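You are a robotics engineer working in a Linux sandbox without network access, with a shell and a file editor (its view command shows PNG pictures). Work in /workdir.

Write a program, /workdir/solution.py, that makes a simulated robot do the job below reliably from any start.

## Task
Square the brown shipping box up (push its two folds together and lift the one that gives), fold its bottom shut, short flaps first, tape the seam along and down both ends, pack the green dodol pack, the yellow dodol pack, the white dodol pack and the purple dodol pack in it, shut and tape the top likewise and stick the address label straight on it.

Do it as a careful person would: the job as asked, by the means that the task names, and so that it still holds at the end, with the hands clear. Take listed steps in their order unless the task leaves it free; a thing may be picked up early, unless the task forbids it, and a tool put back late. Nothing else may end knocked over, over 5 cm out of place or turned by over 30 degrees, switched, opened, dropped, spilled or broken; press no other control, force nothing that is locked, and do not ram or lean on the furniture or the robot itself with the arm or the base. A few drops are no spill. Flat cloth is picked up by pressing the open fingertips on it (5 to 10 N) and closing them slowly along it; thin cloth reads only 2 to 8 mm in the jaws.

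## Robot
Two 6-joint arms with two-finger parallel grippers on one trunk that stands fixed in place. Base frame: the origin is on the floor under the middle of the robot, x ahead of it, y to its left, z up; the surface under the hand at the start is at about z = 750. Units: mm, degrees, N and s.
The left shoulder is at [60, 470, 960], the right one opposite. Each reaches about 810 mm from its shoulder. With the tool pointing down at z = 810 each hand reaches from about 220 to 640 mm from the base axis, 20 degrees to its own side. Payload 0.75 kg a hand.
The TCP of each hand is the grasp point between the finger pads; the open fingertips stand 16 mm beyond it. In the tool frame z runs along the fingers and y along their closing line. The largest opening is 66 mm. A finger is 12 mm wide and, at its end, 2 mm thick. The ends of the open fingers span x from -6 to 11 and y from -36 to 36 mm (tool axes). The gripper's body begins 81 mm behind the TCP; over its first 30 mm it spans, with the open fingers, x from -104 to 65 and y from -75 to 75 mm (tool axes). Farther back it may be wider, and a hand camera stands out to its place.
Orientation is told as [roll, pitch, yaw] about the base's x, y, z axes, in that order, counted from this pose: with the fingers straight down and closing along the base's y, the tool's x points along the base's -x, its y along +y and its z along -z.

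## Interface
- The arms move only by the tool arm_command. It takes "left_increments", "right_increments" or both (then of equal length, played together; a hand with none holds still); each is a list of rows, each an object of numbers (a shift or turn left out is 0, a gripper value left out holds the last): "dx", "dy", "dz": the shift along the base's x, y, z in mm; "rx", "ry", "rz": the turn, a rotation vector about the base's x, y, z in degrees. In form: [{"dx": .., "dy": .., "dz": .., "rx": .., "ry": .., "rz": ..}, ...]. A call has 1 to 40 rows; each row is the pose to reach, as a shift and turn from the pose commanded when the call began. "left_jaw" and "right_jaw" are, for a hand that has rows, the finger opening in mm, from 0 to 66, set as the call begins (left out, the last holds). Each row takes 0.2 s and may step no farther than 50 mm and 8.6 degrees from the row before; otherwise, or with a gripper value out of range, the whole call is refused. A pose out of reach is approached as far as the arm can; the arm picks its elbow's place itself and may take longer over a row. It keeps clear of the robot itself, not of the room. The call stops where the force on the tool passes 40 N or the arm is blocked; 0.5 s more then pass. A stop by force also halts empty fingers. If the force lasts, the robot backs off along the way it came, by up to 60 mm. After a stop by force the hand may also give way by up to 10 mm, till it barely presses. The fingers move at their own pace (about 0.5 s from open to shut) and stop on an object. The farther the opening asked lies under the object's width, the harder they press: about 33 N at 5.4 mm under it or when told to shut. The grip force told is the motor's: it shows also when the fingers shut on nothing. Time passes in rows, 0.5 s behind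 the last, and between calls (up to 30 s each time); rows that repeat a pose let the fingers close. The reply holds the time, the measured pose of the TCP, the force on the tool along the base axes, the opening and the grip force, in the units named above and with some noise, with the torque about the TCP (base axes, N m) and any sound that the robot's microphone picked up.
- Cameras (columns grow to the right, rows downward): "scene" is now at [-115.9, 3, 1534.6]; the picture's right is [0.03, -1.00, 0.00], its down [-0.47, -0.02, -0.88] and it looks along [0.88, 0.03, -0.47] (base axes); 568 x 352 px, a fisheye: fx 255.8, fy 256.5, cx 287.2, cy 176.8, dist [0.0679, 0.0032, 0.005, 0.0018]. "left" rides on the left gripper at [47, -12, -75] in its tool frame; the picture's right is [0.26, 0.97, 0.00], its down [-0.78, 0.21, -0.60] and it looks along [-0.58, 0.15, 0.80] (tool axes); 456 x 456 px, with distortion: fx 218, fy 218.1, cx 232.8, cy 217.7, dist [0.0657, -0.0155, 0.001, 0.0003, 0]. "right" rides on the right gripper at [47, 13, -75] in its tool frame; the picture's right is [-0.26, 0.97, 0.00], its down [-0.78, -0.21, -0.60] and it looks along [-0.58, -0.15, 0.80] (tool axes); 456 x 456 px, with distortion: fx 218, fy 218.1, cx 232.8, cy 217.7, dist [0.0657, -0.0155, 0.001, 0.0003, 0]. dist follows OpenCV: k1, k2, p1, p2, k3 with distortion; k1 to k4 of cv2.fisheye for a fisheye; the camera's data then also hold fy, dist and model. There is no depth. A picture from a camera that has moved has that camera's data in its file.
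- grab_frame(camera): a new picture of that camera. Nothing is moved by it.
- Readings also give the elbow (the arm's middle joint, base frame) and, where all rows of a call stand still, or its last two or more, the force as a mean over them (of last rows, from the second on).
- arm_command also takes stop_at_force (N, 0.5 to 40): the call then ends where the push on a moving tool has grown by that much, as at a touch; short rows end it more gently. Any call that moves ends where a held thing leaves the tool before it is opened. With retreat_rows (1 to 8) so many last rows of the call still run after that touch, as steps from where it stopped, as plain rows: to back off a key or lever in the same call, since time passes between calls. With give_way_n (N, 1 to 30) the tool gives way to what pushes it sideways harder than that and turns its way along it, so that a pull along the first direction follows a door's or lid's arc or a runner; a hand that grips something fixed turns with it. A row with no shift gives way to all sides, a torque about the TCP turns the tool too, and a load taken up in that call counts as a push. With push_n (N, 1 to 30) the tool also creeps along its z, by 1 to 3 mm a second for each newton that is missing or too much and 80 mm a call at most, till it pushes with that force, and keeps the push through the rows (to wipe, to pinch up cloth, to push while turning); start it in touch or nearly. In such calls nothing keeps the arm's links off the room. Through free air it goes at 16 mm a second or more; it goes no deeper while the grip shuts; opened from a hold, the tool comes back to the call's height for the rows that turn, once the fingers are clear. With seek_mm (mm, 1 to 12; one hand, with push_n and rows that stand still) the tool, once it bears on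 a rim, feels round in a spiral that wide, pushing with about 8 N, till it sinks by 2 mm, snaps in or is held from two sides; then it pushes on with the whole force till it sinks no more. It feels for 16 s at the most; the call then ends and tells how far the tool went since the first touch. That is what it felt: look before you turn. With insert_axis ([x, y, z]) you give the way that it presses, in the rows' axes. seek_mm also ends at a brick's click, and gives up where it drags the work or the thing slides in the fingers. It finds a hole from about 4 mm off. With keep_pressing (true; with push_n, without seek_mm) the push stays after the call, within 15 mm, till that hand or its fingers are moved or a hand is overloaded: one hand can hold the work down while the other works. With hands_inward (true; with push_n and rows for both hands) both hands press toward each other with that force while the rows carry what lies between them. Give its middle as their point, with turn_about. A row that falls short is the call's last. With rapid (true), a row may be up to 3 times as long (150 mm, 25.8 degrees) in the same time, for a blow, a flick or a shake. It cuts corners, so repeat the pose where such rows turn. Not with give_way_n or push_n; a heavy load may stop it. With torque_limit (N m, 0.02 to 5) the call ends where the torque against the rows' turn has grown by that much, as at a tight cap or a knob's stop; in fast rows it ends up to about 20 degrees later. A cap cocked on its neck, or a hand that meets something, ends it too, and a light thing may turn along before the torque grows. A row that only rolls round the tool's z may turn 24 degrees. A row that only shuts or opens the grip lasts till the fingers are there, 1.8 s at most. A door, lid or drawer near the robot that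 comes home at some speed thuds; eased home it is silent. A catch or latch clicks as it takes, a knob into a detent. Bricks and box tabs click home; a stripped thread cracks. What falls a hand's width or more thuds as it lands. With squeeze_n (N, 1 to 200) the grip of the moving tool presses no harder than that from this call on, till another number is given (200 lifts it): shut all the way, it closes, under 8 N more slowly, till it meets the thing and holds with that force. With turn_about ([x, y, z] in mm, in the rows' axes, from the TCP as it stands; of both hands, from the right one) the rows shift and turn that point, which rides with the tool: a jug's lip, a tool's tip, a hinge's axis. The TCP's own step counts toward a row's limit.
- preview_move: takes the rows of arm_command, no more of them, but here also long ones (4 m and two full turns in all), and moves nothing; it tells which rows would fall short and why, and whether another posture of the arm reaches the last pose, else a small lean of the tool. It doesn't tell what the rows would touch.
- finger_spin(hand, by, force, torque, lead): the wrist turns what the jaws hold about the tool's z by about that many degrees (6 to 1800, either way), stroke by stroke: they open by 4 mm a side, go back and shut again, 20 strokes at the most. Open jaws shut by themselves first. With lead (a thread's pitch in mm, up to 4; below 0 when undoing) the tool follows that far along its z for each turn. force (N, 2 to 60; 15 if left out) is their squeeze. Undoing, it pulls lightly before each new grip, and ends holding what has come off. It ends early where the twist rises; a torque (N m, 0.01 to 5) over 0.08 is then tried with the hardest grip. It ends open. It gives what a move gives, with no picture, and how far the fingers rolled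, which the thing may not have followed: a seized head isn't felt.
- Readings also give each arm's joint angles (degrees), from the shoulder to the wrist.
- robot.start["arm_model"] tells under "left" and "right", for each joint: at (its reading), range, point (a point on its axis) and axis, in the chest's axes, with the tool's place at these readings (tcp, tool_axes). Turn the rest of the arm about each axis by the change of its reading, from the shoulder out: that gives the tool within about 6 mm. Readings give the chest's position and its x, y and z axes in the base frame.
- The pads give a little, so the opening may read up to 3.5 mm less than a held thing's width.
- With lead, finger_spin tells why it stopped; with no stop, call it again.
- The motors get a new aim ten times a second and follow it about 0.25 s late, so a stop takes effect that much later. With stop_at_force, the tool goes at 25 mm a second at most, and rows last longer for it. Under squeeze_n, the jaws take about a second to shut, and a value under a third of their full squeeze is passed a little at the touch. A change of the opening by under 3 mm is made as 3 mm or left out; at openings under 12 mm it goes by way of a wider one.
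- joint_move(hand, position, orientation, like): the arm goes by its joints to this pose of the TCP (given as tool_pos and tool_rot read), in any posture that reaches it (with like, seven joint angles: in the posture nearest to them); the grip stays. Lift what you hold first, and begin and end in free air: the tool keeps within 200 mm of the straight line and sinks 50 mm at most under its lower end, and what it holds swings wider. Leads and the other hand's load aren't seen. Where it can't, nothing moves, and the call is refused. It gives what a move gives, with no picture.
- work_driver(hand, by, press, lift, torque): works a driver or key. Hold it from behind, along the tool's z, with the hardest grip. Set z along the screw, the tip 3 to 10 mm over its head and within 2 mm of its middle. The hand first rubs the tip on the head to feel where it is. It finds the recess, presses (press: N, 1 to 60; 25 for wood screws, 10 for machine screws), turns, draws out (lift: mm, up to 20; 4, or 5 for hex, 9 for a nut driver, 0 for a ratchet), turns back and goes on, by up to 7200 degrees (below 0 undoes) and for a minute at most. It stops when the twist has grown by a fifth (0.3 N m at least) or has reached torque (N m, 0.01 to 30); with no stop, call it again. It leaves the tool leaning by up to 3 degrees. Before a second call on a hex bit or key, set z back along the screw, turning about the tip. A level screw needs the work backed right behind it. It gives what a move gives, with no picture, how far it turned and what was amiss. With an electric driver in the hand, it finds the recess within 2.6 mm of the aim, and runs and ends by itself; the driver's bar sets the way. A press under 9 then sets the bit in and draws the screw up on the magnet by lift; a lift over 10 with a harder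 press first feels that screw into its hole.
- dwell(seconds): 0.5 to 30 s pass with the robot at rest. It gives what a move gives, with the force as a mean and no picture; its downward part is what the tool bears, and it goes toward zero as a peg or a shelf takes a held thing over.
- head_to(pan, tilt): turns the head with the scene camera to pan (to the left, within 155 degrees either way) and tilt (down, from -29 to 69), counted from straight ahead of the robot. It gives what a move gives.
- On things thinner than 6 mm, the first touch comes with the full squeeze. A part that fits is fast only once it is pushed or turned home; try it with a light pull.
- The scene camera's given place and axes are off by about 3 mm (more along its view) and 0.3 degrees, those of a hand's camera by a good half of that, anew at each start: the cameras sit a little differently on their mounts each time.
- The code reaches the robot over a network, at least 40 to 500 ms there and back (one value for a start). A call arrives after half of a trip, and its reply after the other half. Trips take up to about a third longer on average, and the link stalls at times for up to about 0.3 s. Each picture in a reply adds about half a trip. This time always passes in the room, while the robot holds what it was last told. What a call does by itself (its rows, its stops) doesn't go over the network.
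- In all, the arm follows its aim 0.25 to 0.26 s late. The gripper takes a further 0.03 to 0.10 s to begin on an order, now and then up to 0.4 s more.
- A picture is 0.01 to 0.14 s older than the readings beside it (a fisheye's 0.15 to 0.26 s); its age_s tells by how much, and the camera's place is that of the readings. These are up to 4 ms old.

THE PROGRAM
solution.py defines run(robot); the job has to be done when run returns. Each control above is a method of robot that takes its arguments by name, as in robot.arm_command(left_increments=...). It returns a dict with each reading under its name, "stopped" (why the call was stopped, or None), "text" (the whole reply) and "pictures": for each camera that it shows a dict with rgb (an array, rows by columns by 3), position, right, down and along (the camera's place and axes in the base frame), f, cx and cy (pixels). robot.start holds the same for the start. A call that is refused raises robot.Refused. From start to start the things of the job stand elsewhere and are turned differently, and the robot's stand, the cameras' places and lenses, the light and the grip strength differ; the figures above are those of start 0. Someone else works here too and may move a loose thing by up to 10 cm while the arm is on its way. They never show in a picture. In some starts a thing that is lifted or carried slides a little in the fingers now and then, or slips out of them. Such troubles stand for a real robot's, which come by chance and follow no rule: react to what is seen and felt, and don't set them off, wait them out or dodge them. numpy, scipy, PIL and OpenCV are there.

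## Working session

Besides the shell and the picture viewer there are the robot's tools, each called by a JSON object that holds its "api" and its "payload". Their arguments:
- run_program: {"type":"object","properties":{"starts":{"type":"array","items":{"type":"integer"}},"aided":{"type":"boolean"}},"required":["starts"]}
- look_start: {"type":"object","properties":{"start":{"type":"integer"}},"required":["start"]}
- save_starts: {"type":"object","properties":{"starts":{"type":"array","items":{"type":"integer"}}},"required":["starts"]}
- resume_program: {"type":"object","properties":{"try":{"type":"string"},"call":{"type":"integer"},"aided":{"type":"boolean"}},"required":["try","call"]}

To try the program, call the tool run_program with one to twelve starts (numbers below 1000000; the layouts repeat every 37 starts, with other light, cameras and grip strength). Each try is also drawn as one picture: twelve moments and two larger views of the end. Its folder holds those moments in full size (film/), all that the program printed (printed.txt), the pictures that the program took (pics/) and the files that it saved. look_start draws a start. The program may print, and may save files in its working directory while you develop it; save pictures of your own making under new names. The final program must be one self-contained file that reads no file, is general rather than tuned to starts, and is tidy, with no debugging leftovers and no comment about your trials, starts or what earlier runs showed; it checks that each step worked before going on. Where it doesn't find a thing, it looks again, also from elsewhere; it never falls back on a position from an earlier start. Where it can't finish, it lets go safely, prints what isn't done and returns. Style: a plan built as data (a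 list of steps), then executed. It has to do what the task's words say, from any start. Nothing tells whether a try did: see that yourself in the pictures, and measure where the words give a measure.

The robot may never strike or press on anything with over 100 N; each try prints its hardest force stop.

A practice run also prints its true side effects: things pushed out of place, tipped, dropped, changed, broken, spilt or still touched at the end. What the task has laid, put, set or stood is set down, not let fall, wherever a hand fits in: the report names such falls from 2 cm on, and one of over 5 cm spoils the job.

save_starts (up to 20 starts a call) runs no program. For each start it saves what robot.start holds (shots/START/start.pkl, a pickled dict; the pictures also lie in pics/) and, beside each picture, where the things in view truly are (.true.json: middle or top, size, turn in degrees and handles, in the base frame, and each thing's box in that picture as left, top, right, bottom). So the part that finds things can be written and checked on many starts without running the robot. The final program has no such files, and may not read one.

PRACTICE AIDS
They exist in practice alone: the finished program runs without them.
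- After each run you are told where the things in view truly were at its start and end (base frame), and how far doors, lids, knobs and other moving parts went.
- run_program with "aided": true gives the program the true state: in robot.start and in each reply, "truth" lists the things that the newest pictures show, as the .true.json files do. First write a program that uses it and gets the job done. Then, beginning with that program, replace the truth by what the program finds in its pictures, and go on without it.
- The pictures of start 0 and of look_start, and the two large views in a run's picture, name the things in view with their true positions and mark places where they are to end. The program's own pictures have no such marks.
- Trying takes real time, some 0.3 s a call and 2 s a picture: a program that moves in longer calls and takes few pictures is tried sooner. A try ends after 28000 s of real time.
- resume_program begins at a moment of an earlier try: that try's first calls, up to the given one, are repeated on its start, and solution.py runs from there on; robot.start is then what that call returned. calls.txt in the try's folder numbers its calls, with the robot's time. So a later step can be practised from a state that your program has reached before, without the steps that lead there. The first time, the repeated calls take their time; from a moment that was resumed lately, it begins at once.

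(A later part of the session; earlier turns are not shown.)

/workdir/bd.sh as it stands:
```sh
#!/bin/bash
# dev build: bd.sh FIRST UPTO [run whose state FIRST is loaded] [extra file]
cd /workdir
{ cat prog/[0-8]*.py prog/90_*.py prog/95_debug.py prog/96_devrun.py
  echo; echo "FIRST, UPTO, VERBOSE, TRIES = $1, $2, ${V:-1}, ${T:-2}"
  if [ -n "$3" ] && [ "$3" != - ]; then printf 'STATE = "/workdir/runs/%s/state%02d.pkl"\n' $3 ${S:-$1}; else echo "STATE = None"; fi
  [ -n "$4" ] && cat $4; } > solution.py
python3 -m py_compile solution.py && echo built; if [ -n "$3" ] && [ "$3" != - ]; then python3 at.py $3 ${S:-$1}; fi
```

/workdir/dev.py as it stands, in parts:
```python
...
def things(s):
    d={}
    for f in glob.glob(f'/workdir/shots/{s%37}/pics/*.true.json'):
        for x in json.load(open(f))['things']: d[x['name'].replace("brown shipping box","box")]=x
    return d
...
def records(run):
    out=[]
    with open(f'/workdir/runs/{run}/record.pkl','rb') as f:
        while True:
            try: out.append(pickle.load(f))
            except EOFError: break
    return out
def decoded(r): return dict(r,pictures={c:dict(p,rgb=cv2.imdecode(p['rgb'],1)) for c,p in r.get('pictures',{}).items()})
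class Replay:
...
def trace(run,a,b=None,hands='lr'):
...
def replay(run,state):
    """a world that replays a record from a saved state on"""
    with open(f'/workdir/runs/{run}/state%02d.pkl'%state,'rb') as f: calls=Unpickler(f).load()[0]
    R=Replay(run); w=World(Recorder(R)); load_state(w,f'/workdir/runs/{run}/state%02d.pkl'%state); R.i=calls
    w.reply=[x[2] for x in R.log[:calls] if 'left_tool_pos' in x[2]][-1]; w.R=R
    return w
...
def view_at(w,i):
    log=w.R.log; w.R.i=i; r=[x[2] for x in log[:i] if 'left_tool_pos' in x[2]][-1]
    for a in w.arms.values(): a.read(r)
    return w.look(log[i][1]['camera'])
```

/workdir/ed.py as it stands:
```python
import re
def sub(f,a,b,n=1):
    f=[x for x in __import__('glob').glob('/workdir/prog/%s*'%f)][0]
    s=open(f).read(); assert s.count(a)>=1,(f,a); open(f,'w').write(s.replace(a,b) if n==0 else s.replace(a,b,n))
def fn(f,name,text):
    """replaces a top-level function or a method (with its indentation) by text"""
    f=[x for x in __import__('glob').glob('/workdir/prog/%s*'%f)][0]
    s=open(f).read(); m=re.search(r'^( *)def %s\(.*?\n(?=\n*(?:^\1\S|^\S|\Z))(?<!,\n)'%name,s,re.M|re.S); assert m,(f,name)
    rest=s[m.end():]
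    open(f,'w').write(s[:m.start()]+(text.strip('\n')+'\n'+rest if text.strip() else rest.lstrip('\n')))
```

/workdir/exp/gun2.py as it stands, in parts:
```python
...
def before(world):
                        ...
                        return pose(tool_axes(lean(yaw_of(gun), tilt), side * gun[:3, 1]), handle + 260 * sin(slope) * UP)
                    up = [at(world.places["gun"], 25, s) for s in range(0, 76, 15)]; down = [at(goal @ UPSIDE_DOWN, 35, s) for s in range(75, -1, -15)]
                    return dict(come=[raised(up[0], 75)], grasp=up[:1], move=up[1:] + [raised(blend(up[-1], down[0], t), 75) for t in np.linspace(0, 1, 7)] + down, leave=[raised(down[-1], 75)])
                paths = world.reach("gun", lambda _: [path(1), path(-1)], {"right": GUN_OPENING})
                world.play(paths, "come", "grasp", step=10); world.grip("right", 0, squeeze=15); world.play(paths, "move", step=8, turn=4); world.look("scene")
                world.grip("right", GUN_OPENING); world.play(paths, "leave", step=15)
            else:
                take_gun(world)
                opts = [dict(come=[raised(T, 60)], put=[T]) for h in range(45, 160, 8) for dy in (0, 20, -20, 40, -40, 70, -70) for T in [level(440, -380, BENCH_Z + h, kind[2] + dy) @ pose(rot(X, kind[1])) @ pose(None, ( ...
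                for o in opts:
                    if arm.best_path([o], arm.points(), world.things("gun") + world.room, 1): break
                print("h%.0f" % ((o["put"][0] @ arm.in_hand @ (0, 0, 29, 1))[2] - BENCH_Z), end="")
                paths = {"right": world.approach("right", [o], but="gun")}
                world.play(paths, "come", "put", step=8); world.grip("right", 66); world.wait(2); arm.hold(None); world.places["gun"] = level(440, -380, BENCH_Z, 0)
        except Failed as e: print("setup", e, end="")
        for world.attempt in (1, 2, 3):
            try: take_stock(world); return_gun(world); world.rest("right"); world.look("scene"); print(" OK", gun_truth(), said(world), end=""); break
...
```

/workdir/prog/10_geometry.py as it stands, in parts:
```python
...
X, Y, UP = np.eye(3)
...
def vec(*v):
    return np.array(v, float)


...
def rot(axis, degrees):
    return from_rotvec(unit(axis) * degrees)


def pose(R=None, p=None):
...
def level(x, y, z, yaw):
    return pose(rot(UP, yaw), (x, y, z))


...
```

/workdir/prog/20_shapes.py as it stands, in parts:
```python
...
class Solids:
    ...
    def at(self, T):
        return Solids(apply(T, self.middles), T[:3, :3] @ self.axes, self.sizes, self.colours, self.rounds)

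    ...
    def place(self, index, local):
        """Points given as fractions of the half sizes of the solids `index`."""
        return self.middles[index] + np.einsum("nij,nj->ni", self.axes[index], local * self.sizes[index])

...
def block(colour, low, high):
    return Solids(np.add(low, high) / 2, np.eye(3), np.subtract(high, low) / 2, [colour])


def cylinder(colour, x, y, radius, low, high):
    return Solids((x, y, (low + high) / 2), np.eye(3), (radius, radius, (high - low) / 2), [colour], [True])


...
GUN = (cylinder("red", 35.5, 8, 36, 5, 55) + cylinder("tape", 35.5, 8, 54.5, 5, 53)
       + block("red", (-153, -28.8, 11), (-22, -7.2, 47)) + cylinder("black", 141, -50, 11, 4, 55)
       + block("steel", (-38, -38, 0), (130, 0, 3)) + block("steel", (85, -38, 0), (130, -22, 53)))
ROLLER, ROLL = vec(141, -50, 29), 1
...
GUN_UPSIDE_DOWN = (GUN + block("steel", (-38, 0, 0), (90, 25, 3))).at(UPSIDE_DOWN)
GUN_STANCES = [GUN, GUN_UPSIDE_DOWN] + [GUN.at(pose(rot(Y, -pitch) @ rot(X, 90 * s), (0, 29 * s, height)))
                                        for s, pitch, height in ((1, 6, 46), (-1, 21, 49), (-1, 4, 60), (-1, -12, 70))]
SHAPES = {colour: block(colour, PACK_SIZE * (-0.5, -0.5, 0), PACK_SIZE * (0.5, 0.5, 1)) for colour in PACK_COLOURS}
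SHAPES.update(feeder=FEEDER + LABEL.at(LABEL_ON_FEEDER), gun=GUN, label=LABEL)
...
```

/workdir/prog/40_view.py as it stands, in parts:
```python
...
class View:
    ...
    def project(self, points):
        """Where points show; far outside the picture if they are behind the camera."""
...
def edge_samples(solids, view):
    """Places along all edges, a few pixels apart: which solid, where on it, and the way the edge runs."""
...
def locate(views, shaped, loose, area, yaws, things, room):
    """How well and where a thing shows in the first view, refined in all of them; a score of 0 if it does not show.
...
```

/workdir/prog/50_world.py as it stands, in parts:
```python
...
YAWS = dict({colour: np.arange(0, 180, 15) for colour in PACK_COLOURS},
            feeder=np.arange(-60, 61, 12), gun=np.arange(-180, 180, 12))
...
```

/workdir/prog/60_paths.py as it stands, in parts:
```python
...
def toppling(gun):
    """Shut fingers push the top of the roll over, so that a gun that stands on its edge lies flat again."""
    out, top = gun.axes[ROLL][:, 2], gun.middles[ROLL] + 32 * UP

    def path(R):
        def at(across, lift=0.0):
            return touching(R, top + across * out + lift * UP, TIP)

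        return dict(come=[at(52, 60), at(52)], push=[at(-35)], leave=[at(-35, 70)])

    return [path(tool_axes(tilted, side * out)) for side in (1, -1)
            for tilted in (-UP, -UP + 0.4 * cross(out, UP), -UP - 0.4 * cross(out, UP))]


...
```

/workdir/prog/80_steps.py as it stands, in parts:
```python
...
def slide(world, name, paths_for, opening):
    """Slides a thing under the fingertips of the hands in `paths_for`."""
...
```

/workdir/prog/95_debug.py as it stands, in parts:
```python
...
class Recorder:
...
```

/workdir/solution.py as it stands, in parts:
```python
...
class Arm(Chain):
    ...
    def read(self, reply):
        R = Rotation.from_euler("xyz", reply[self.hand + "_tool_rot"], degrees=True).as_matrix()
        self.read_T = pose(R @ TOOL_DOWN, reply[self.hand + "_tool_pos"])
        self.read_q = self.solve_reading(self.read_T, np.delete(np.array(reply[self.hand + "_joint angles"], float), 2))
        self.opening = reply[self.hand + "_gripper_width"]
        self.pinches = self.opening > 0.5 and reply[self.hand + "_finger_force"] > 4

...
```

```bash
cd /workdir && sed -i 's/level(440, -380, BENCH_Z + h/level(kind[3], kind[4], BENCH_Z + h/; s/^KINDS = .*/KINDS = [("roll", -85, 20, 370, -430), ("roll", -90, 10, 380, -420), ("roll", -95, 30, 360, -440)]/' exp/gun2.py; V=0 ./bd.sh 6 6 109_start58 exp/gun2.py
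```

```text
built
resume 109_start58 call 183 ['183', '649.5', 's', 'grab_frame'] grab_frame
```

{"api": "resume_program", "payload": {"try": "109_start58", "call": 183, "aided": true}}

```text
start 58: the program ran to its end; ended at 974 s after 71 calls; force stops 0; side effects: order soursop is still touched; order ginger is still touched; order coconut is still touched; order yam is still touched; picture: runs/115_start58/film.png
truly, at the start (base frame, mm): brown shipping box middle [436.0, 28.0, 752.0], turned -81.0 degrees; green dodol pack middle [316.0, 300.0, 768.0], turned 13.0 degrees; brown shipping box inside top [394.0, 22.0, 833.0], turned -81.0 degrees; yellow dodol pack middle [302.0, 164.0, 768.0], turned 3.0 degrees; white dodol pack middle [447.0, 279.0, 768.0], turned -177.0 degrees; purple dodol pack middle [429.0, 208.0, 768.0], turned -8.0 degrees; address label middle [587.0, 253.0, 825.0], turned -110.0 degrees; brown shipping box front bottom flap middle [348.0, 15.0, 752.0], turned to 0.0 degrees (shut 90.0, open 0.0); brown shipping box back bottom flap middle [372.0, -143.0, 761.0], turned to 0.0 degrees (shut 90.0, open 0.0); brown shipping box left bottom flap middle [348.0, 45.0, 758.0], turned to 0.0 degrees (shut 90.0, open 0.0); brown shipping box back wall middle [460.0, -130.0, 761.0], turned to 178.0 degrees (shut 90.0, open 0.0); brown shipping box left wall middle [432.0, 58.0, 758.0], turned to 2.0 degrees (shut 90.0, open 0.0); brown shipping box front top flap middle [524.0, 41.0, 752.0], turned to 0.0 degrees (shut 90.0, open 0.0); brown shipping box back top flap middle [548.0, -117.0, 761.0], turned to 0.0 degrees (shut 90.0, open 0.0); brown shipping box left top flap middle [516.0, 71.0, 758.0], turned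 to 0.0 degrees (shut 90.0, open 0.0); label feeder middle [623.0, 240.0, 787.0], turned -110.0 degrees
truly, at the end (base frame, mm): brown shipping box middle [292.0, -71.0, 879.0], turned -89.0 degrees; green dodol pack middle [57.0, 78.0, 851.0], turned -90.0 degrees; brown shipping box inside top [374.0, -69.0, 921.0], turned -89.0 degrees; yellow dodol pack middle [-43.0, 79.0, 851.0], turned -90.0 degrees; white dodol pack middle [56.0, 210.0, 851.0], turned 89.0 degrees; purple dodol pack middle [-40.0, 209.0, 851.0], turned -89.0 degrees; address label middle [587.0, 253.0, 825.0], turned -110.0 degrees; red tape gun middle [339.0, -558.0, 799.0], turned 155.0 degrees; dodol bar middle [322.0, -672.0, 769.0], turned -90.0 degrees; dodol bar middle [388.0, -672.0, 769.0], turned -87.0 degrees; small plastic board middle [355.0, -672.0, 754.0], turned -90.0 degrees; brown shipping box right wall middle [376.0, -182.0, 879.0], turned to 88.9 degrees (shut 90.0, open 0.0); brown shipping box right bottom flap middle [376.0, -142.0, 923.0], turned to 89.9 degrees (shut 90.0, open 0.0); brown shipping box right top flap middle [376.0, -182.0, 794.0], turned to -0.1 degrees (shut 90.0, open 0.0); brown shipping box front bottom flap middle [292.0, -71.0, 968.0], turned to -0.2 degrees (shut 90.0, open 0.0)
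truly, parts that move: brown shipping box front bottom flap turns from 90 (shut) to 0 (open) degrees: 0 at the start, -0.2 to 0 on the way, -0.2 at the end; brown shipping box back bottom flap turns from 90 (shut) to 0 (open) degrees: 0 at the start, 0 to 0.2 on the way, 0.2 at the end; brown shipping box left bottom flap turns from 90 (shut) to 0 (open) degrees: 0 at the start, 0 to 88.7 on the way, 88.7 at the end; brown shipping box back wall turns from 90 (shut) to 0 (open) degrees: 178 at the start, 91.1 to 178 on the way, 91.1 at the end; brown shipping box left wall turns from 90 (shut) to 0 (open) degrees: 2 at the start, 2 to 88.9 on the way, 88.9 at the end; brown shipping box front top flap turns from 90 (shut) to 0 (open) degrees: 0 at the start, 0 to 0.4 on the way, 0.4 at the end; brown shipping box back top flap turns from 90 (shut) to 0 (open) degrees: 0 at the start, 0 to 0.7 on the way, 0.7 at the end; brown shipping box left top flap turns from 90 (shut) to 0 (open) degrees: 0 at the start, 0 to 0 on the way, 0 at the end

 ('roll', -85, 20, 370, -430):h69 [17 s2 378 -508 131 T[ 384 -518  799] y130 t90] [31 s2 339 -553 146 T[ 343 -561  799] y151 t90] F@37 cannot find the gun [41 s3 342 -554 153 T[ 343 -561  799] y151 t90] [51 s2 370 -503 135 T[ 377 -512  799] y134 t90] F@64 cannot find the gun F@71 cannot find the gun
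```

```bash
cd /workdir && python3 - <<'E'
from dev import *
log=records('115_start58')
print([(i,x[1].get('camera',x[0][0])) for i,x in enumerate(log) if 15<=i and x[0]=='grab_frame'])
trace('115_start58',22,28,'r')
g=[i for i,x in enumerate(log) if 17<=i and x[0]=='grab_frame' and x[1]['camera']=='right']
ims=[decoded(log[i][2])['pictures']['right']['rgb'] for i in g[:6]]
sc=[cv2.resize(decoded(log[i][2])['pictures']['scene']['rgb'][110:262,340:492],(456,456),interpolation=cv2.INTER_CUBIC) for i in (17,31)]
from PIL import Image
ims=(ims+sc+[0*sc[0]]*8)[:8]
print(g)
Image.fromarray(np.vstack([np.hstack(ims[:4]),np.hstack(ims[4:])])).save('v/a.png')
E
```

```text
[(17, 'scene'), (20, 'right'), (22, 'scene'), (28, 'scene'), (29, 'scene'), (31, 'right'), (33, 'right'), (35, 'scene'), (37, 'right'), (41, 'scene'), (43, 'right'), (45, 'scene'), (51, 'scene'), (53, 'right'), (55, 'scene'), (61, 'scene'), (62, 'scene'), (64, 'right'), (68, 'scene'), (69, 'scene'), (71, 'right')]
22 pic scene
23 arm_c t729 r [ 396 -454  917] F[ 3 -1  4] j0.0
24 arm_c t731 r [ 396 -454  856] F[1 0 5] j0.0
25 arm_c t738 r [ 333 -512  858] F[10  1  0] j0.0
26 arm_c t740 r [ 331 -514  926] F[ 1  1 -8] j0.0
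27 arm_c t743 r [ 373 -527 1178] F[ 1  1 -5] j0.0Traceback (most recent call last):
  File "<stdin>", line 7, in <module>
KeyError: 'scene'
```

View /workdir/v/a.png

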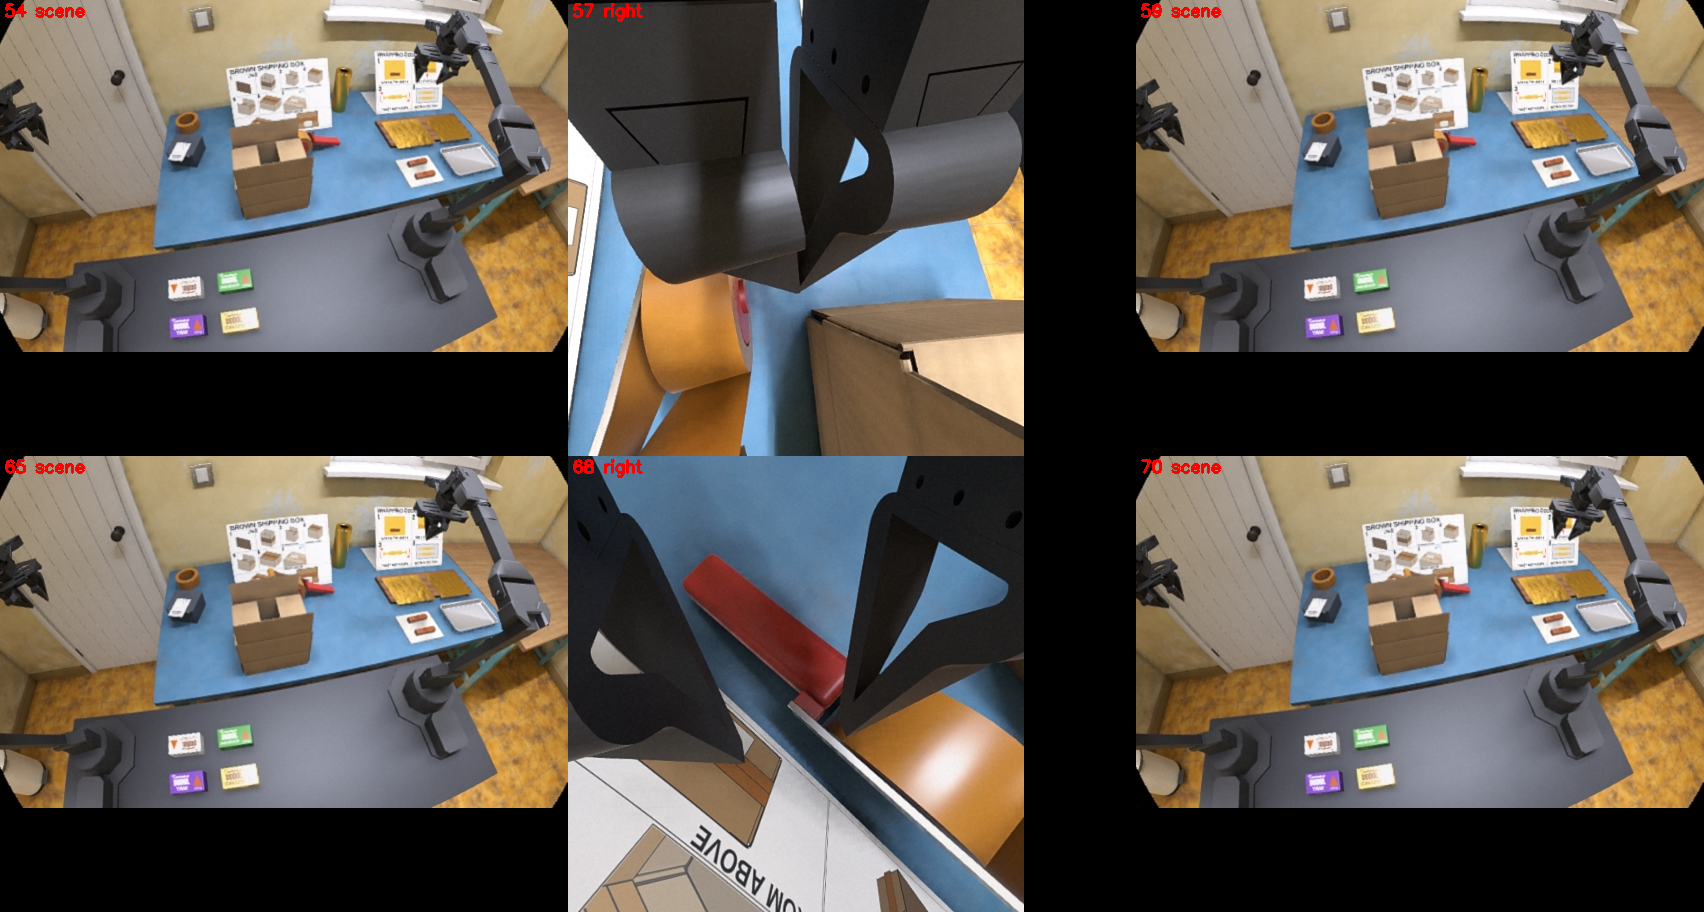

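```bash
cd /workdir && python3 - <<'E'
from dev import *
log=records('115_start58')
ims=[decoded(log[i][2])['pictures']['right']['rgb'] for i in (20,31,33,43,53,64)]
sc=[cv2.resize(decoded(log[i][2])['pictures']['scene']['rgb'][110:262,340:492],(456,456),interpolation=cv2.INTER_CUBIC) for i in (17,61)]
from PIL import Image
ims=ims+sc
Image.fromarray(np.vstack([np.hstack(ims[:4]),np.hstack(ims[4:])])).resize((1368,684)).save('v/a.png')
E
```

```text
(no output)
```

View /workdir/v/a.png

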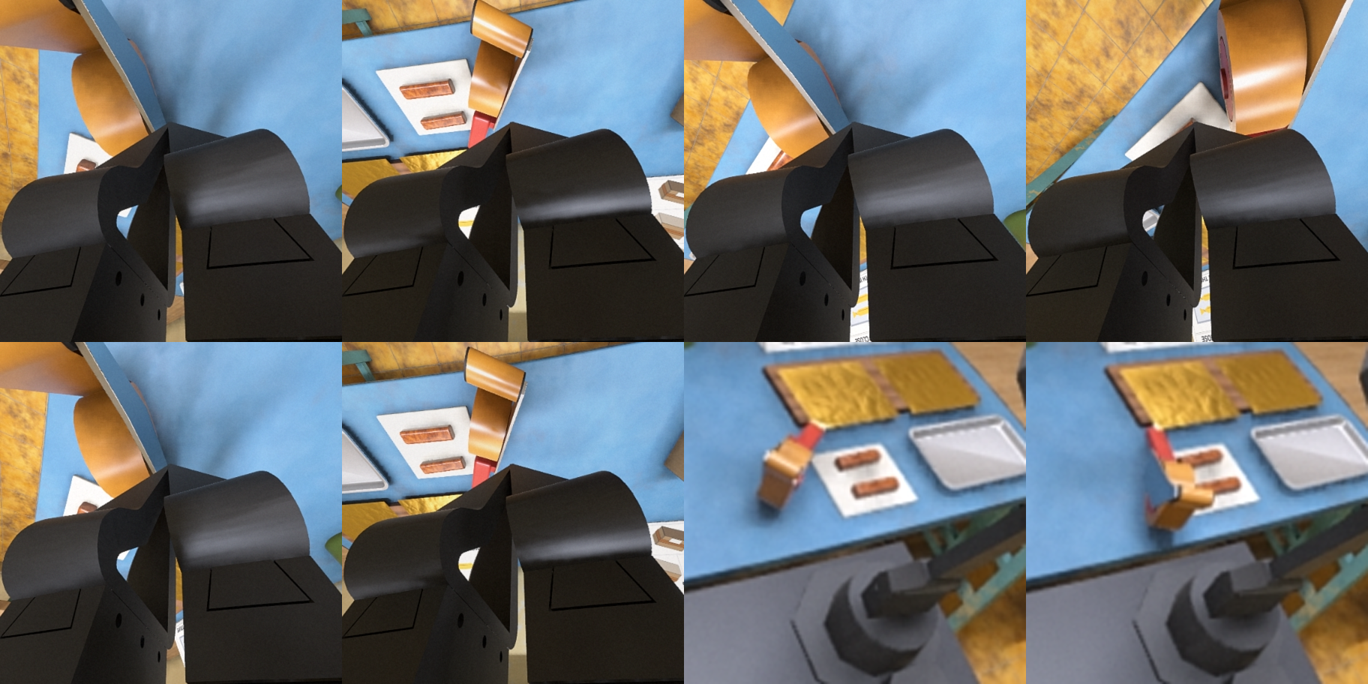

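```bash
cd /workdir && sed -n '/^def block/,/^def /p;/^def cylinder/,/^def /p' prog/20_shapes.py; cat > edge.py <<'E'
from dev import *
def stances(base): return [GUN,GUN_UPSIDE_DOWN]+[base.at(pose(rot(Y, -pitch) @ rot(X, 90 * s), (0, 29 * s, height))) for s, pitch, height in ((1, 6, 46), (-1, 21, 49), (-1, 4, 60), (-1, -12, 70))]
core=cylinder("red", 35.5, 8, 36, 5, 55) + cylinder("tape", 35.5, 8, 54.5, 5, 53)+ block("red", (-153, -28.8, 11), (-22, -7.2, 47))+block("steel", (-38, -38, 0), (130, 0, 3))
strand=block("tape",(-112,-1,5),(0,0,53)).at(pose(rot(UP,-49),(150,-42,0)))
NEW=core+cylinder("tape", 141, -50, 12, 5, 53)+strand
NEW2=GUN+cylinder("tape", 141, -50, 12.5, 5, 53)+strand
w=replay('109_start58',6); w.R=Replay('115_start58'); w.robot=Recorder(w.R)
ims=[]
for i in (17,28,31,41,51,61,64,71,43):
    v=view_at(w,i); t=[x for x in w.R.log[i][2]['truth'] if 'gun' in x['name']] if 'truth' in w.R.log[i][2] else []
    c=vec(*t[0]['centre'][:2],750) if t else vec(350,-550,750); out=''
    for S in (stances(GUN),stances(NEW),stances(NEW2)):
        rs=[locate([v],lambda _:s,np.zeros(0),(c+(20,20,0),130.),YAWS['gun'],w.things('gun'),w.room) for s in S]
        out+=' | '+' '.join('%.1f'%r[0] for r in rs)
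    print(i,v.camera,c[:2],round(t[0]['yaw']) if t else '',out)
    if t:
        P=level(*c,t[0]['yaw']); S=stances(NEW)[3].at(P); k=1 if v.camera=='right' else 3
        im=cv2.resize(np.clip(v.rgb,0,255).astype(np.uint8),None,fx=k,fy=k,interpolation=cv2.INTER_CUBIC); i_,l,_=edge_samples(S,v)
        for p in v.project(S.place(i_,l)): cv2.circle(im,tuple(int(k*(q+0.5)) for q in p),1,(0,255,0),-1)
        ims.append(im if k==1 else im[330:786,1020:1476])
ims=(ims+[0*ims[0]]*8)[:8]
from PIL import Image
Image.fromarray(np.vstack([np.hstack(ims[:4]),np.hstack(ims[4:])])).save('v/a.png')
E
python3 edge.py
```

```text
def block(colour, low, high):
    return Solids(np.add(low, high) / 2, np.eye(3), np.subtract(high, low) / 2, [colour])


def cylinder(colour, x, y, radius, low, high):
def cylinder(colour, x, y, radius, low, high):
    return Solids((x, y, (low + high) / 2), np.eye(3), (radius, radius, (high - low) / 2), [colour], [True])


def link(start, end, radius):
17 scene [ 384. -518.] 130  | 0.0 0.0 2.0 0.0 0.0 0.0 | 0.0 0.0 1.7 2.4 0.0 0.0 | 0.0 0.0 0.0 2.4 0.0 0.0
28 scene [ 343. -561.] 151  | 0.0 0.0 0.0 0.0 0.0 0.0 | 0.0 0.0 0.0 1.9 0.0 0.0 | 0.0 0.0 0.0 1.9 0.0 0.0
31 right [ 343. -561.] 151  | 0.0 0.0 1.6 0.0 0.0 0.0 | 0.0 0.0 1.5 0.0 0.0 0.0 | 0.0 0.0 0.0 0.0 0.0 0.0
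41 scene [ 343. -561.] 151  | 0.0 0.0 0.0 0.0 0.0 0.0 | 0.0 0.0 0.0 1.8 0.0 0.0 | 0.0 0.0 0.0 1.9 0.0 0.0
51 scene [ 377. -512.] 134  | 0.0 0.0 2.2 0.0 0.0 0.0 | 0.0 0.0 0.0 2.7 1.9 0.0 | 0.0 0.0 0.0 2.7 1.9 0.0
61 scene [ 339. -558.] 155  | 0.0 0.0 0.0 0.0 0.0 0.0 | 0.0 0.0 0.0 1.8 0.0 0.0 | 0.0 0.0 0.0 1.9 0.0 0.0
64 right [ 339. -558.] 155  | 0.0 0.0 0.0 0.0 0.0 0.0 | 0.0 0.0 0.0 0.0 0.0 0.0 | 0.0 0.0 0.0 0.0 0.0 0.0
71 right [ 339. -558.] 155  | 0.0 0.0 0.0 0.0 0.0 0.0 | 0.0 0.0 0.0 0.0 0.0 0.0 | 0.0 0.0 0.0 0.0 0.0 0.0
43 right [ 343. -561.] 151  | 0.0 0.0 0.0 0.0 0.0 0.0 | 0.0 0.0 0.0 0.0 0.0 0.0 | 0.0 0.0 0.0 0.0 0.0 0.0
```

```bash
cd /workdir && python3 - <<'E'
from ed import *
sub('20','''GUN_STANCES = [GUN, GUN_UPSIDE_DOWN] + [GUN.at(pose(rot(Y, -pitch) @ rot(X, 90 * s), (0, 29 * s, height)))
                                        for s, pitch, height in ((1, 6, 46), (-1, 21, 49), (-1, 4, 60), (-1, -12, 70))]
''','''# On its edge, the gun also shows the tape that runs from the roll round the roller.
STRAND = cylinder("tape", 141, -50, 12.5, 5, 53) + block("tape", (-112, -1, 5), (0, 0, 53)).at(level(150, -42, 0, -49))
GUN_STANCES = [GUN, GUN_UPSIDE_DOWN] + [(GUN + STRAND).at(pose(rot(Y, -pitch) @ rot(X, 90 * s), (0, 29 * s, height)))
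                                        for s, pitch, height in ((1, 6, 46), (-1, 21, 49), (-1, 4, 60), (-1, -12, 70))]
''')
sub('60','''    """Shut fingers push the top of the roll over, so that a gun that stands on its edge lies flat again."""
    out, top = gun.axes[ROLL][:, 2], gun.middles[ROLL] + 32 * UP
''','''    """Shut fingers push the roll of a gun that stands on its edge over. They rise meanwhile, or it would only slide."""
    out, top = gun.axes[ROLL][:, 2], gun.middles[ROLL] + 22 * UP
''')
sub('60','''dict(come=[at(52, 60), at(52)], push=[at(-35)], leave=[at(-35, 70)])''','''dict(come=[at(52, 70), at(52)], push=[at(36), at(-15, 32), at(-60, 32)], leave=[at(-60, 80)])''')
E
V=0 ./bd.sh 6 6 109_start58 exp/gun2.py
```

```text
built
resume 109_start58 call 183 ['183', '649.5', 's', 'grab_frame'] grab_frame
```

{"api": "resume_program", "payload": {"try": "109_start58", "call": 183, "aided": true}}

```text
start 58: the program ran to its end; ended at 1277 s after 177 calls; force stops 0; side effects: order soursop is still touched; order ginger is still touched; order coconut is still touched; order yam is still touched; picture: runs/116_start58/film.png
truly, at the start (base frame, mm): brown shipping box middle [436.0, 28.0, 752.0], turned -81.0 degrees; green dodol pack middle [316.0, 300.0, 768.0], turned 13.0 degrees; brown shipping box inside top [394.0, 22.0, 833.0], turned -81.0 degrees; yellow dodol pack middle [302.0, 164.0, 768.0], turned 3.0 degrees; white dodol pack middle [447.0, 279.0, 768.0], turned -177.0 degrees; purple dodol pack middle [429.0, 208.0, 768.0], turned -8.0 degrees; address label middle [587.0, 253.0, 825.0], turned -110.0 degrees; brown shipping box front bottom flap middle [348.0, 15.0, 752.0], turned to 0.0 degrees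 (shut 90.0, open 0.0); brown shipping box back bottom flap middle [372.0, -143.0, 761.0], turned to 0.0 degrees (shut 90.0, open 0.0); brown shipping box left bottom flap middle [348.0, 45.0, 758.0], turned to 0.0 degrees (shut 90.0, open 0.0); brown shipping box back wall middle [460.0, -130.0, 761.0], turned to 178.0 degrees (shut 90.0, open 0.0); brown shipping box left wall middle [432.0, 58.0, 758.0], turned to 2.0 degrees (shut 90.0, open 0.0); brown shipping box front top flap middle [524.0, 41.0, 752.0], turned to 0.0 degrees (shut 90.0, open 0.0); brown shipping box back top flap middle [548.0, -117.0, 761.0], turned to 0.0 degrees (shut 90.0, open 0.0); brown shipping box left top flap middle [516.0, 71.0, 758.0], turned to 0.0 degrees (shut 90.0, open 0.0); label feeder middle [623.0, 240.0, 787.0], turned -110.0 degrees
truly, at the end (base frame, mm): brown shipping box middle [292.0, -71.0, 879.0], turned -89.0 degrees; green dodol pack middle [57.0, 78.0, 851.0], turned -90.0 degrees; brown shipping box inside top [374.0, -69.0, 921.0], turned -89.0 degrees; yellow dodol pack middle [-43.0, 79.0, 851.0], turned -90.0 degrees; white dodol pack middle [56.0, 210.0, 851.0], turned 89.0 degrees; purple dodol pack middle [-40.0, 209.0, 851.0], turned -89.0 degrees; address label middle [587.0, 253.0, 825.0], turned -110.0 degrees; dodol bar middle [388.0, -672.0, 769.0], turned -87.0 degrees; dodol bar middle [322.0, -672.0, 769.0], turned -90.0 degrees; red tape gun middle [477.0, -381.0, 779.0], turned 23.0 degrees; small plastic board middle [355.0, -672.0, 754.0], turned -90.0 degrees
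truly, parts that move: brown shipping box front bottom flap turns from 90 (shut) to 0 (open) degrees: 0 at the start, -0.2 to 0 on the way, -0.2 at the end; brown shipping box back bottom flap turns from 90 (shut) to 0 (open) degrees: 0 at the start, 0 to 0.2 on the way, 0.2 at the end; brown shipping box left bottom flap turns from 90 (shut) to 0 (open) degrees: 0 at the start, 0 to 88.7 on the way, 88.7 at the end; brown shipping box back wall turns from 90 (shut) to 0 (open) degrees: 178 at the start, 91.1 to 178 on the way, 91.1 at the end; brown shipping box left wall turns from 90 (shut) to 0 (open) degrees: 2 at the start, 2 to 88.9 on the way, 88.9 at the end; brown shipping box front top flap turns from 90 (shut) to 0 (open) degrees: 0 at the start, 0 to 0.4 on the way, 0.4 at the end; brown shipping box back top flap turns from 90 (shut) to 0 (open) degrees: 0 at the start, 0 to 0.7 on the way, 0.7 at the end; brown shipping box left top flap turns from 90 (shut) to 0 (open) degrees: 0 at the start, 0 to 0 on the way, 0 at the end

 ('roll', -85, 20, 370, -430):h69 [17 s3 374 -372 -134 T[ 378 -375  799] y-136 t90] [29 s0 345 -313 -155 T[ 345 -315  779] y-157 t0] [39 s0 385 -340 -98 T[ 385 -342  779] y-99 t0] [48 s0 431 -356 -40 T[ 429 -359  779] y-40 t0] OK T[ 478 -379  779] y23 t0 
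 ('roll', -90, 10, 380, -420):h109 [81 s4 526 -382 114 T[ 497 -353  837] y22 t90] [97 s3 433 -343 63 T[ 436 -350  799] y65 t90] [108 s0 534 -399 46 T[ 534 -406  779] y48 t0] OK T[ 477 -380  779] y23 t0 
 ('roll', -95, 30, 360, -440):h69 [136 s3 432 -526 170 T[ 433 -529  799] y171 t90] [150 s0 455 -419 158 T[ 456 -423  779] y158 t0] F@159 a move was stopped: stopped in row 12 (right hand): the held thing lef [163 s0 512 -443 55 T[ 512 -449  779] y56 t0] OK T[ 477 -381  779] y23 t0
```

```bash
cd /workdir; cp -r prog old/prog116; cat dryall.sh final.sh; timeout 570 ./dryall.sh; grep -c . v/dry.txt; grep -i "fail\|error" v/dry.txt | head
```

```text
#!/bin/bash
cd /workdir; export OMP_NUM_THREADS=1 OPENBLAS_NUM_THREADS=1
python3 dry.py $1 $(seq 0 2 36) > v/d0.txt 2>&1 & python3 dry.py $1 $(seq 1 2 35) > v/d1.txt 2>&1; wait; sort -n v/d0.txt v/d1.txt > v/dry.txt
#!/bin/bash
cd /workdir; cat prog/[0-8]*.py prog/90_*.py | python3 -c "
import sys; print(sys.stdin.read().rstrip())" > solution.py; python3 -m py_compile solution.py && wc -l solution.py
37
```

```bash
cd /workdir && head -3 v/dry.txt | cut -c1-200; ./final.sh; awk 'length>120{print FILENAME": "FNR}' solution.py; python3 - <<'E'
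import ast,re
src=open('solution.py').read(); t=ast.parse(src)
names=set()
for n in ast.walk(t):
    if isinstance(n,(ast.FunctionDef,ast.ClassDef)): names.add(n.name)
for n in t.body:
    if isinstance(n,ast.Assign):
        for x in ast.walk(n):
            if isinstance(x,ast.Name) and isinstance(x.ctx,ast.Store): names.add(x.id)
    if isinstance(n,(ast.Import,ast.ImportFrom)):
        for a in n.names: names.add(a.asname or a.name)
print([n for n in names if len(re.findall(r'\b'+n+r'\b',src))<2 and not n.startswith('__')])
E
python3 -m pyflakes solution.py 2>&1 | head; cat prog/00_head.py; cat prog/70_room.py
```

```text
0 st 385,-40 l:g l:y l:w l:p R 422,-262,-73>405,-220,-73 sq 390,-172,-73 label left -20 -1 t1232 cpu9
1 st 385,-40 l:g l:y l:w l:p R 435,-176,-102>435,-120,-102 sq 435,-120,-102 label left 0 +1 t1241 cpu7
2 st 385,-40 l:g l:y l:w l:p R 440,-277,-90>405,-260,-90 sq 405,-260,-90 R 385,-40,-26>385,-80,-26 label left -20 -1 t1270 cpu9
2664 solution.py
[]
python3.13: No module named pyflakes
"""Squares a flat shipping box up, shuts and tapes its bottom, packs it, shuts and tapes its top and labels it."""

import contextlib
import functools
import itertools
import math
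import re

import cv2
import numpy as np
from scipy.spatial.transform import Rotation


class Failed(Exception):
    """A step did not work."""


# ---------------------------------------------------------------- making room on the bench

# Places for the box at which both hands can do all their work.
STATIONS = [level(x, y, BENCH_Z, -26) for x, y in ((385, -40), (370, -45), (370, -60), (355, -65), (355, -90))]
FLARED = vec(-20, 0, -20, 0)
PACK_OPENING, PINCH_OPENING, GUN_OPENING, LABEL_OPENING, DAB_OPENING = 61.0, 40.0, 46.0, 24.0, 36.0
SQUARING_OPENINGS, SHORT_OPENINGS = {"left": 0.0, "right": WIDE_OPEN}, {"left": 30.0, "right": WIDE_OPEN}
LOOSENING_OPENINGS = [{"left": 0.0, "right": opening} for opening in (11.0, 7.0, 14.0, 4.0)]
LOOSE, AGAPE, SQUARE = 9.0, 40.0, 86.5
BOTH_OPEN = dict.fromkeys(SIDE, WIDE_OPEN)


def crosswise(station):
    """Where the box stands with a short flap toward each hand."""
    return level(station[0, 3] - 10, station[1, 3] - 30, BENCH_Z, -90)


def landing(station):
    return level(station[0, 3], station[1, 3] - 45, BENCH_Z, -120)


def swept(points, places):
    """The points near the bench that something passes on its way through these places."""
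    cloud = np.concatenate([apply(T, points) for T in along(places, 20, 8)])
    return np.unique(np.round(cloud[cloud[:, 2] < BENCH_Z + 110] / 6) * 6, axis=0)


def box_zone(box, *places):
    return swept(box.shape().points(20), places)


def station_zone(station):
    """What the box and the hands pass, near the bench, from the box's standing up till it is packed."""
    box = Box("bottom up", station)
    return np.concatenate([box_zone(box, crosswise(station), station),
                           box_zone(Box("upright", station), landing(station), station)]
                          + [swept(hand_points(WIDE_OPEN), whole(flipping(box, landing(station), hand)[0]))
                             for hand in SIDE])


def choose_station(world):
    """Picks the first station at which the box, the hands and the gun keep clear of the feeder and the gun's place."""
    gun = GUN.at(inv(GUN_GRASP)).points()
    for station in STATIONS:
        box = Box("upright", station, flaps=FLARED)
        zone = np.concatenate([station_zone(station), swept(gun, whole(taping(box, inv(GUN_GRASP))))]
                              + [swept(hand_points(WIDE_OPEN), whole(shutting_long(box, hand)[0])) for hand in SIDE])
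        if world.things("box", *PACK_COLOURS).clearance(zone) > 22:
            world.station = station
            return
    raise Failed("there is no room on the bench to stand the box up")


def squaring_shift(world, box, spare):
    """How far the lying box has to go left while it is squared up; None where the hands lack room or reach."""
    fixed = world.things("box")

    def possible(hand, paths_for, opening):
        farther = box.but(place=world[hand].farther(box.place, spare))
        return (any(world[hand].courses(whole(path), 4) for path in paths_for(farther))
                and world[hand].best_path(paths_for(box), hand_points(opening), fixed + world.walls, 5 + spare))

    if box.square < LOOSE and not all(possible(hand, lambda b: loosening(b, hand, opening), opening)
                                      for hand, opening in LOOSENING_OPENINGS[0].items()):
        return None
    for shift in range(0, 126, 25):
        squared = Box("lying", box.place @ pose(None, -shift * X))
        if (fixed.clearance(box_zone(squared.but(square=50), box.place, squared.place)) > 5 + spare
                and all(possible(hand, lambda b: squaring(b, shift, hand), opening)
                        for hand, opening in SQUARING_OPENINGS.items())
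                and world["right"].best_path(standing_up(squared, crosswise(world.station)),
                                             hand_points(PINCH_OPENING), world.bounds, 10 + spare)):
            return shift
    return None


def sliders(world, place, goal):
    """The paths of the hand, or for a turn of both hands, that can slide the box from place to goal; or None."""
    spots, force, rise = [(x, 0, 11) for x in (-50, 50, -120, 120)], 11, WIDTH * sin(min(world.box.square, AGAPE) - 2)
    if world.box.stance != "lying":
        spots, force, rise = [(x, 0, world.box.lid[2, 3] - BENCH_Z) for x in (0, -30)], 16, 0.0
    choices = [{hand: functools.partial(sliding, spots=spots, force=force, rise=rise)} for hand in ("right", "left")]
    if abs(wrap(yaw_of(goal) - yaw_of(place))) > 1:
        choices = [{hand: functools.partial(steering, hand=hand, rise=rise) for hand in SIDE}]
    obstacles = world.things("box") + world.bounds
    return next((choice for choice in choices if all(
        world[hand].best_path(paths(place, goal), hand_points(WIDE_OPEN), obstacles, 10)
        for hand, paths in choice.items())), None)


def next_place(world):
    """Where to slide the lying box next, on its way to a place at which it can be squared up."""
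    here, fixed, outline = world.box.place, world.things("box"), world.box.shape().points(30)

    def room(*places):
        return fixed.clearance(np.concatenate([apply(place, outline) for place in places]))

    def fits(place, margin):
        points = apply(place, outline)
        return (place[0, 3] > world.near_edge + 95 and room(place) > margin
                and world.bare_round(points[points[:, 0] > world.near_edge + 10]).min() > 0)

    def passable(A, B):
        return room(*along([A, B], 25, 5)) > min(6, room(A) - 2) and sliders(world, A, B)

    def straightened(place):
        return level(*place[:3, 3], -90)

    goals = sorted((level(x, y, BENCH_Z, yaw_of(here)) for x in range(375, 481, 15) for y in range(-300, 41, 20)),
                   key=lambda goal: gap(here, goal)[0])
    # A slide is never exact, so a place with room and reach to spare is better.
    for spare in (12, 6, 2):
        for goal in goals:
            if (fits(goal, 4 + spare) and squaring_shift(world, world.box.but(place=goal), spare) is not None
                    and passable(here, goal)):
                return goal
        if gap(here, straightened(here))[1] > 7:
            if passable(here, straightened(here)):
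                return straightened(here)
            for goal in goals:
                farther = shifted(goal, vec(spare, -spare, 0))
                if (fits(goal, 4 + spare) and all(passable(T, straightened(T)) for T in (goal, farther))
                        and passable(here, goal)):
                    return goal
    raise Failed("the hands cannot get at the folds of the box")


def waiting_place(world, hand):
    """A free place on the robot's deck, where a pack can wait while the box needs the bench."""
    for y, x in itertools.product((80, 210), (60, -40)):
        place = level(x, y * SIDE[hand], DECK_Z, -90 * SIDE[hand])
        if world.things().clearance(SHAPES["white"].at(place).points()) > 20:
            return place
    raise Failed("there is no room to put a pack aside")


def plan_taking(world, names, grasps, goal_paths, spare):
    """A pack, a hand and a grasp with which it can be taken and then brought along `goal_paths`; or None."""
    for needed, hand, grasp, name in itertools.product((8, 4), SIDE, grasps, names):
        arm, place, obstacles = world[hand], world.places[name], world.things(name) + world.bounds
        if (any(arm.courses(whole(path)) for path in taking_pack(arm.farther(place, 7 + spare), grasp))
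                and arm.best_path(taking_pack(place, grasp), hand_points(PACK_OPENING), obstacles, needed + spare / 2)
                and any(arm.courses(whole(path), 6) for path in goal_paths(hand, grasp))):
            return name, hand, grasp
    return None


def freer_place(world, name):
    """A place nearby, with more room round it, to which a pack can be drawn."""
    place, others, points = world.places[name], world.things(name), SHAPES[name].points()
    goals = [shifted(place, 55 * lean(bearing, 90)) for bearing in (180, 155, 205, 130, 230)]
    goals = [goal for goal in goals if world.bare_round(apply(goal, points)).min() > 10]
    if not goals:
        raise Failed(f"no hand can take the {name} pack")
    return max(goals, key=lambda goal: others.clearance(apply(goal, points), 40))


def plan_labelling(world, box, spare):
    """The hand and the grasp with which the label can be taken and laid on this box; or None."""
    feeder, fixed, points = world.places["feeder"], world.things("box"), hand_points(LABEL_OPENING)
    for slant, hand, side in itertools.product((0, -20, 20, -35, 35), SIDE, (1, -1)):
        arm, helper, grasp = world[hand], world[OTHER[hand]], label_grasp(slant, side)
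        laying = laying_label(box, grasp)
        if (arm.best_path([taking_label(feeder, grasp)], points, box.solids() + world.bounds, 8 + spare)
                and arm.courses(whole(laying), 9) and arm.best_path([laying], points, fixed + world.bounds, 8 + spare)
                and helper.best_path(dabbing(box.lid @ LABEL_SPOT, LABEL_DABS[:1]), hand_points(DAB_OPENING),
                                     fixed + hand_solids(LABEL_OPENING).at(laying["ease"][0]), 12)):
            return hand, grasp
    return None


def labelling_place(world):
    """The nearest place for the shut box at which the label can be brought onto it."""
    here, fixed, outline = world.box.place, world.things("box"), world.box.shape().points(40)
    goals = [shifted(here, (x, y, 0)) for x in range(-40, 41, 20) for y in range(-200, 201, 20)]
    for goal in sorted(goals, key=lambda goal: gap(here, goal)[0]):
        way = np.concatenate([apply(place, outline) for place in along([blend(here, goal, 0.3), goal])])
        if (fixed.clearance(way) > 20 and world.bare_round(apply(goal, outline)).min() > 0
                and plan_labelling(world, world.box.but(place=goal), 10) and sliders(world, here, goal)):
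            return goal
    raise Failed("neither hand can bring the label onto the box")
```

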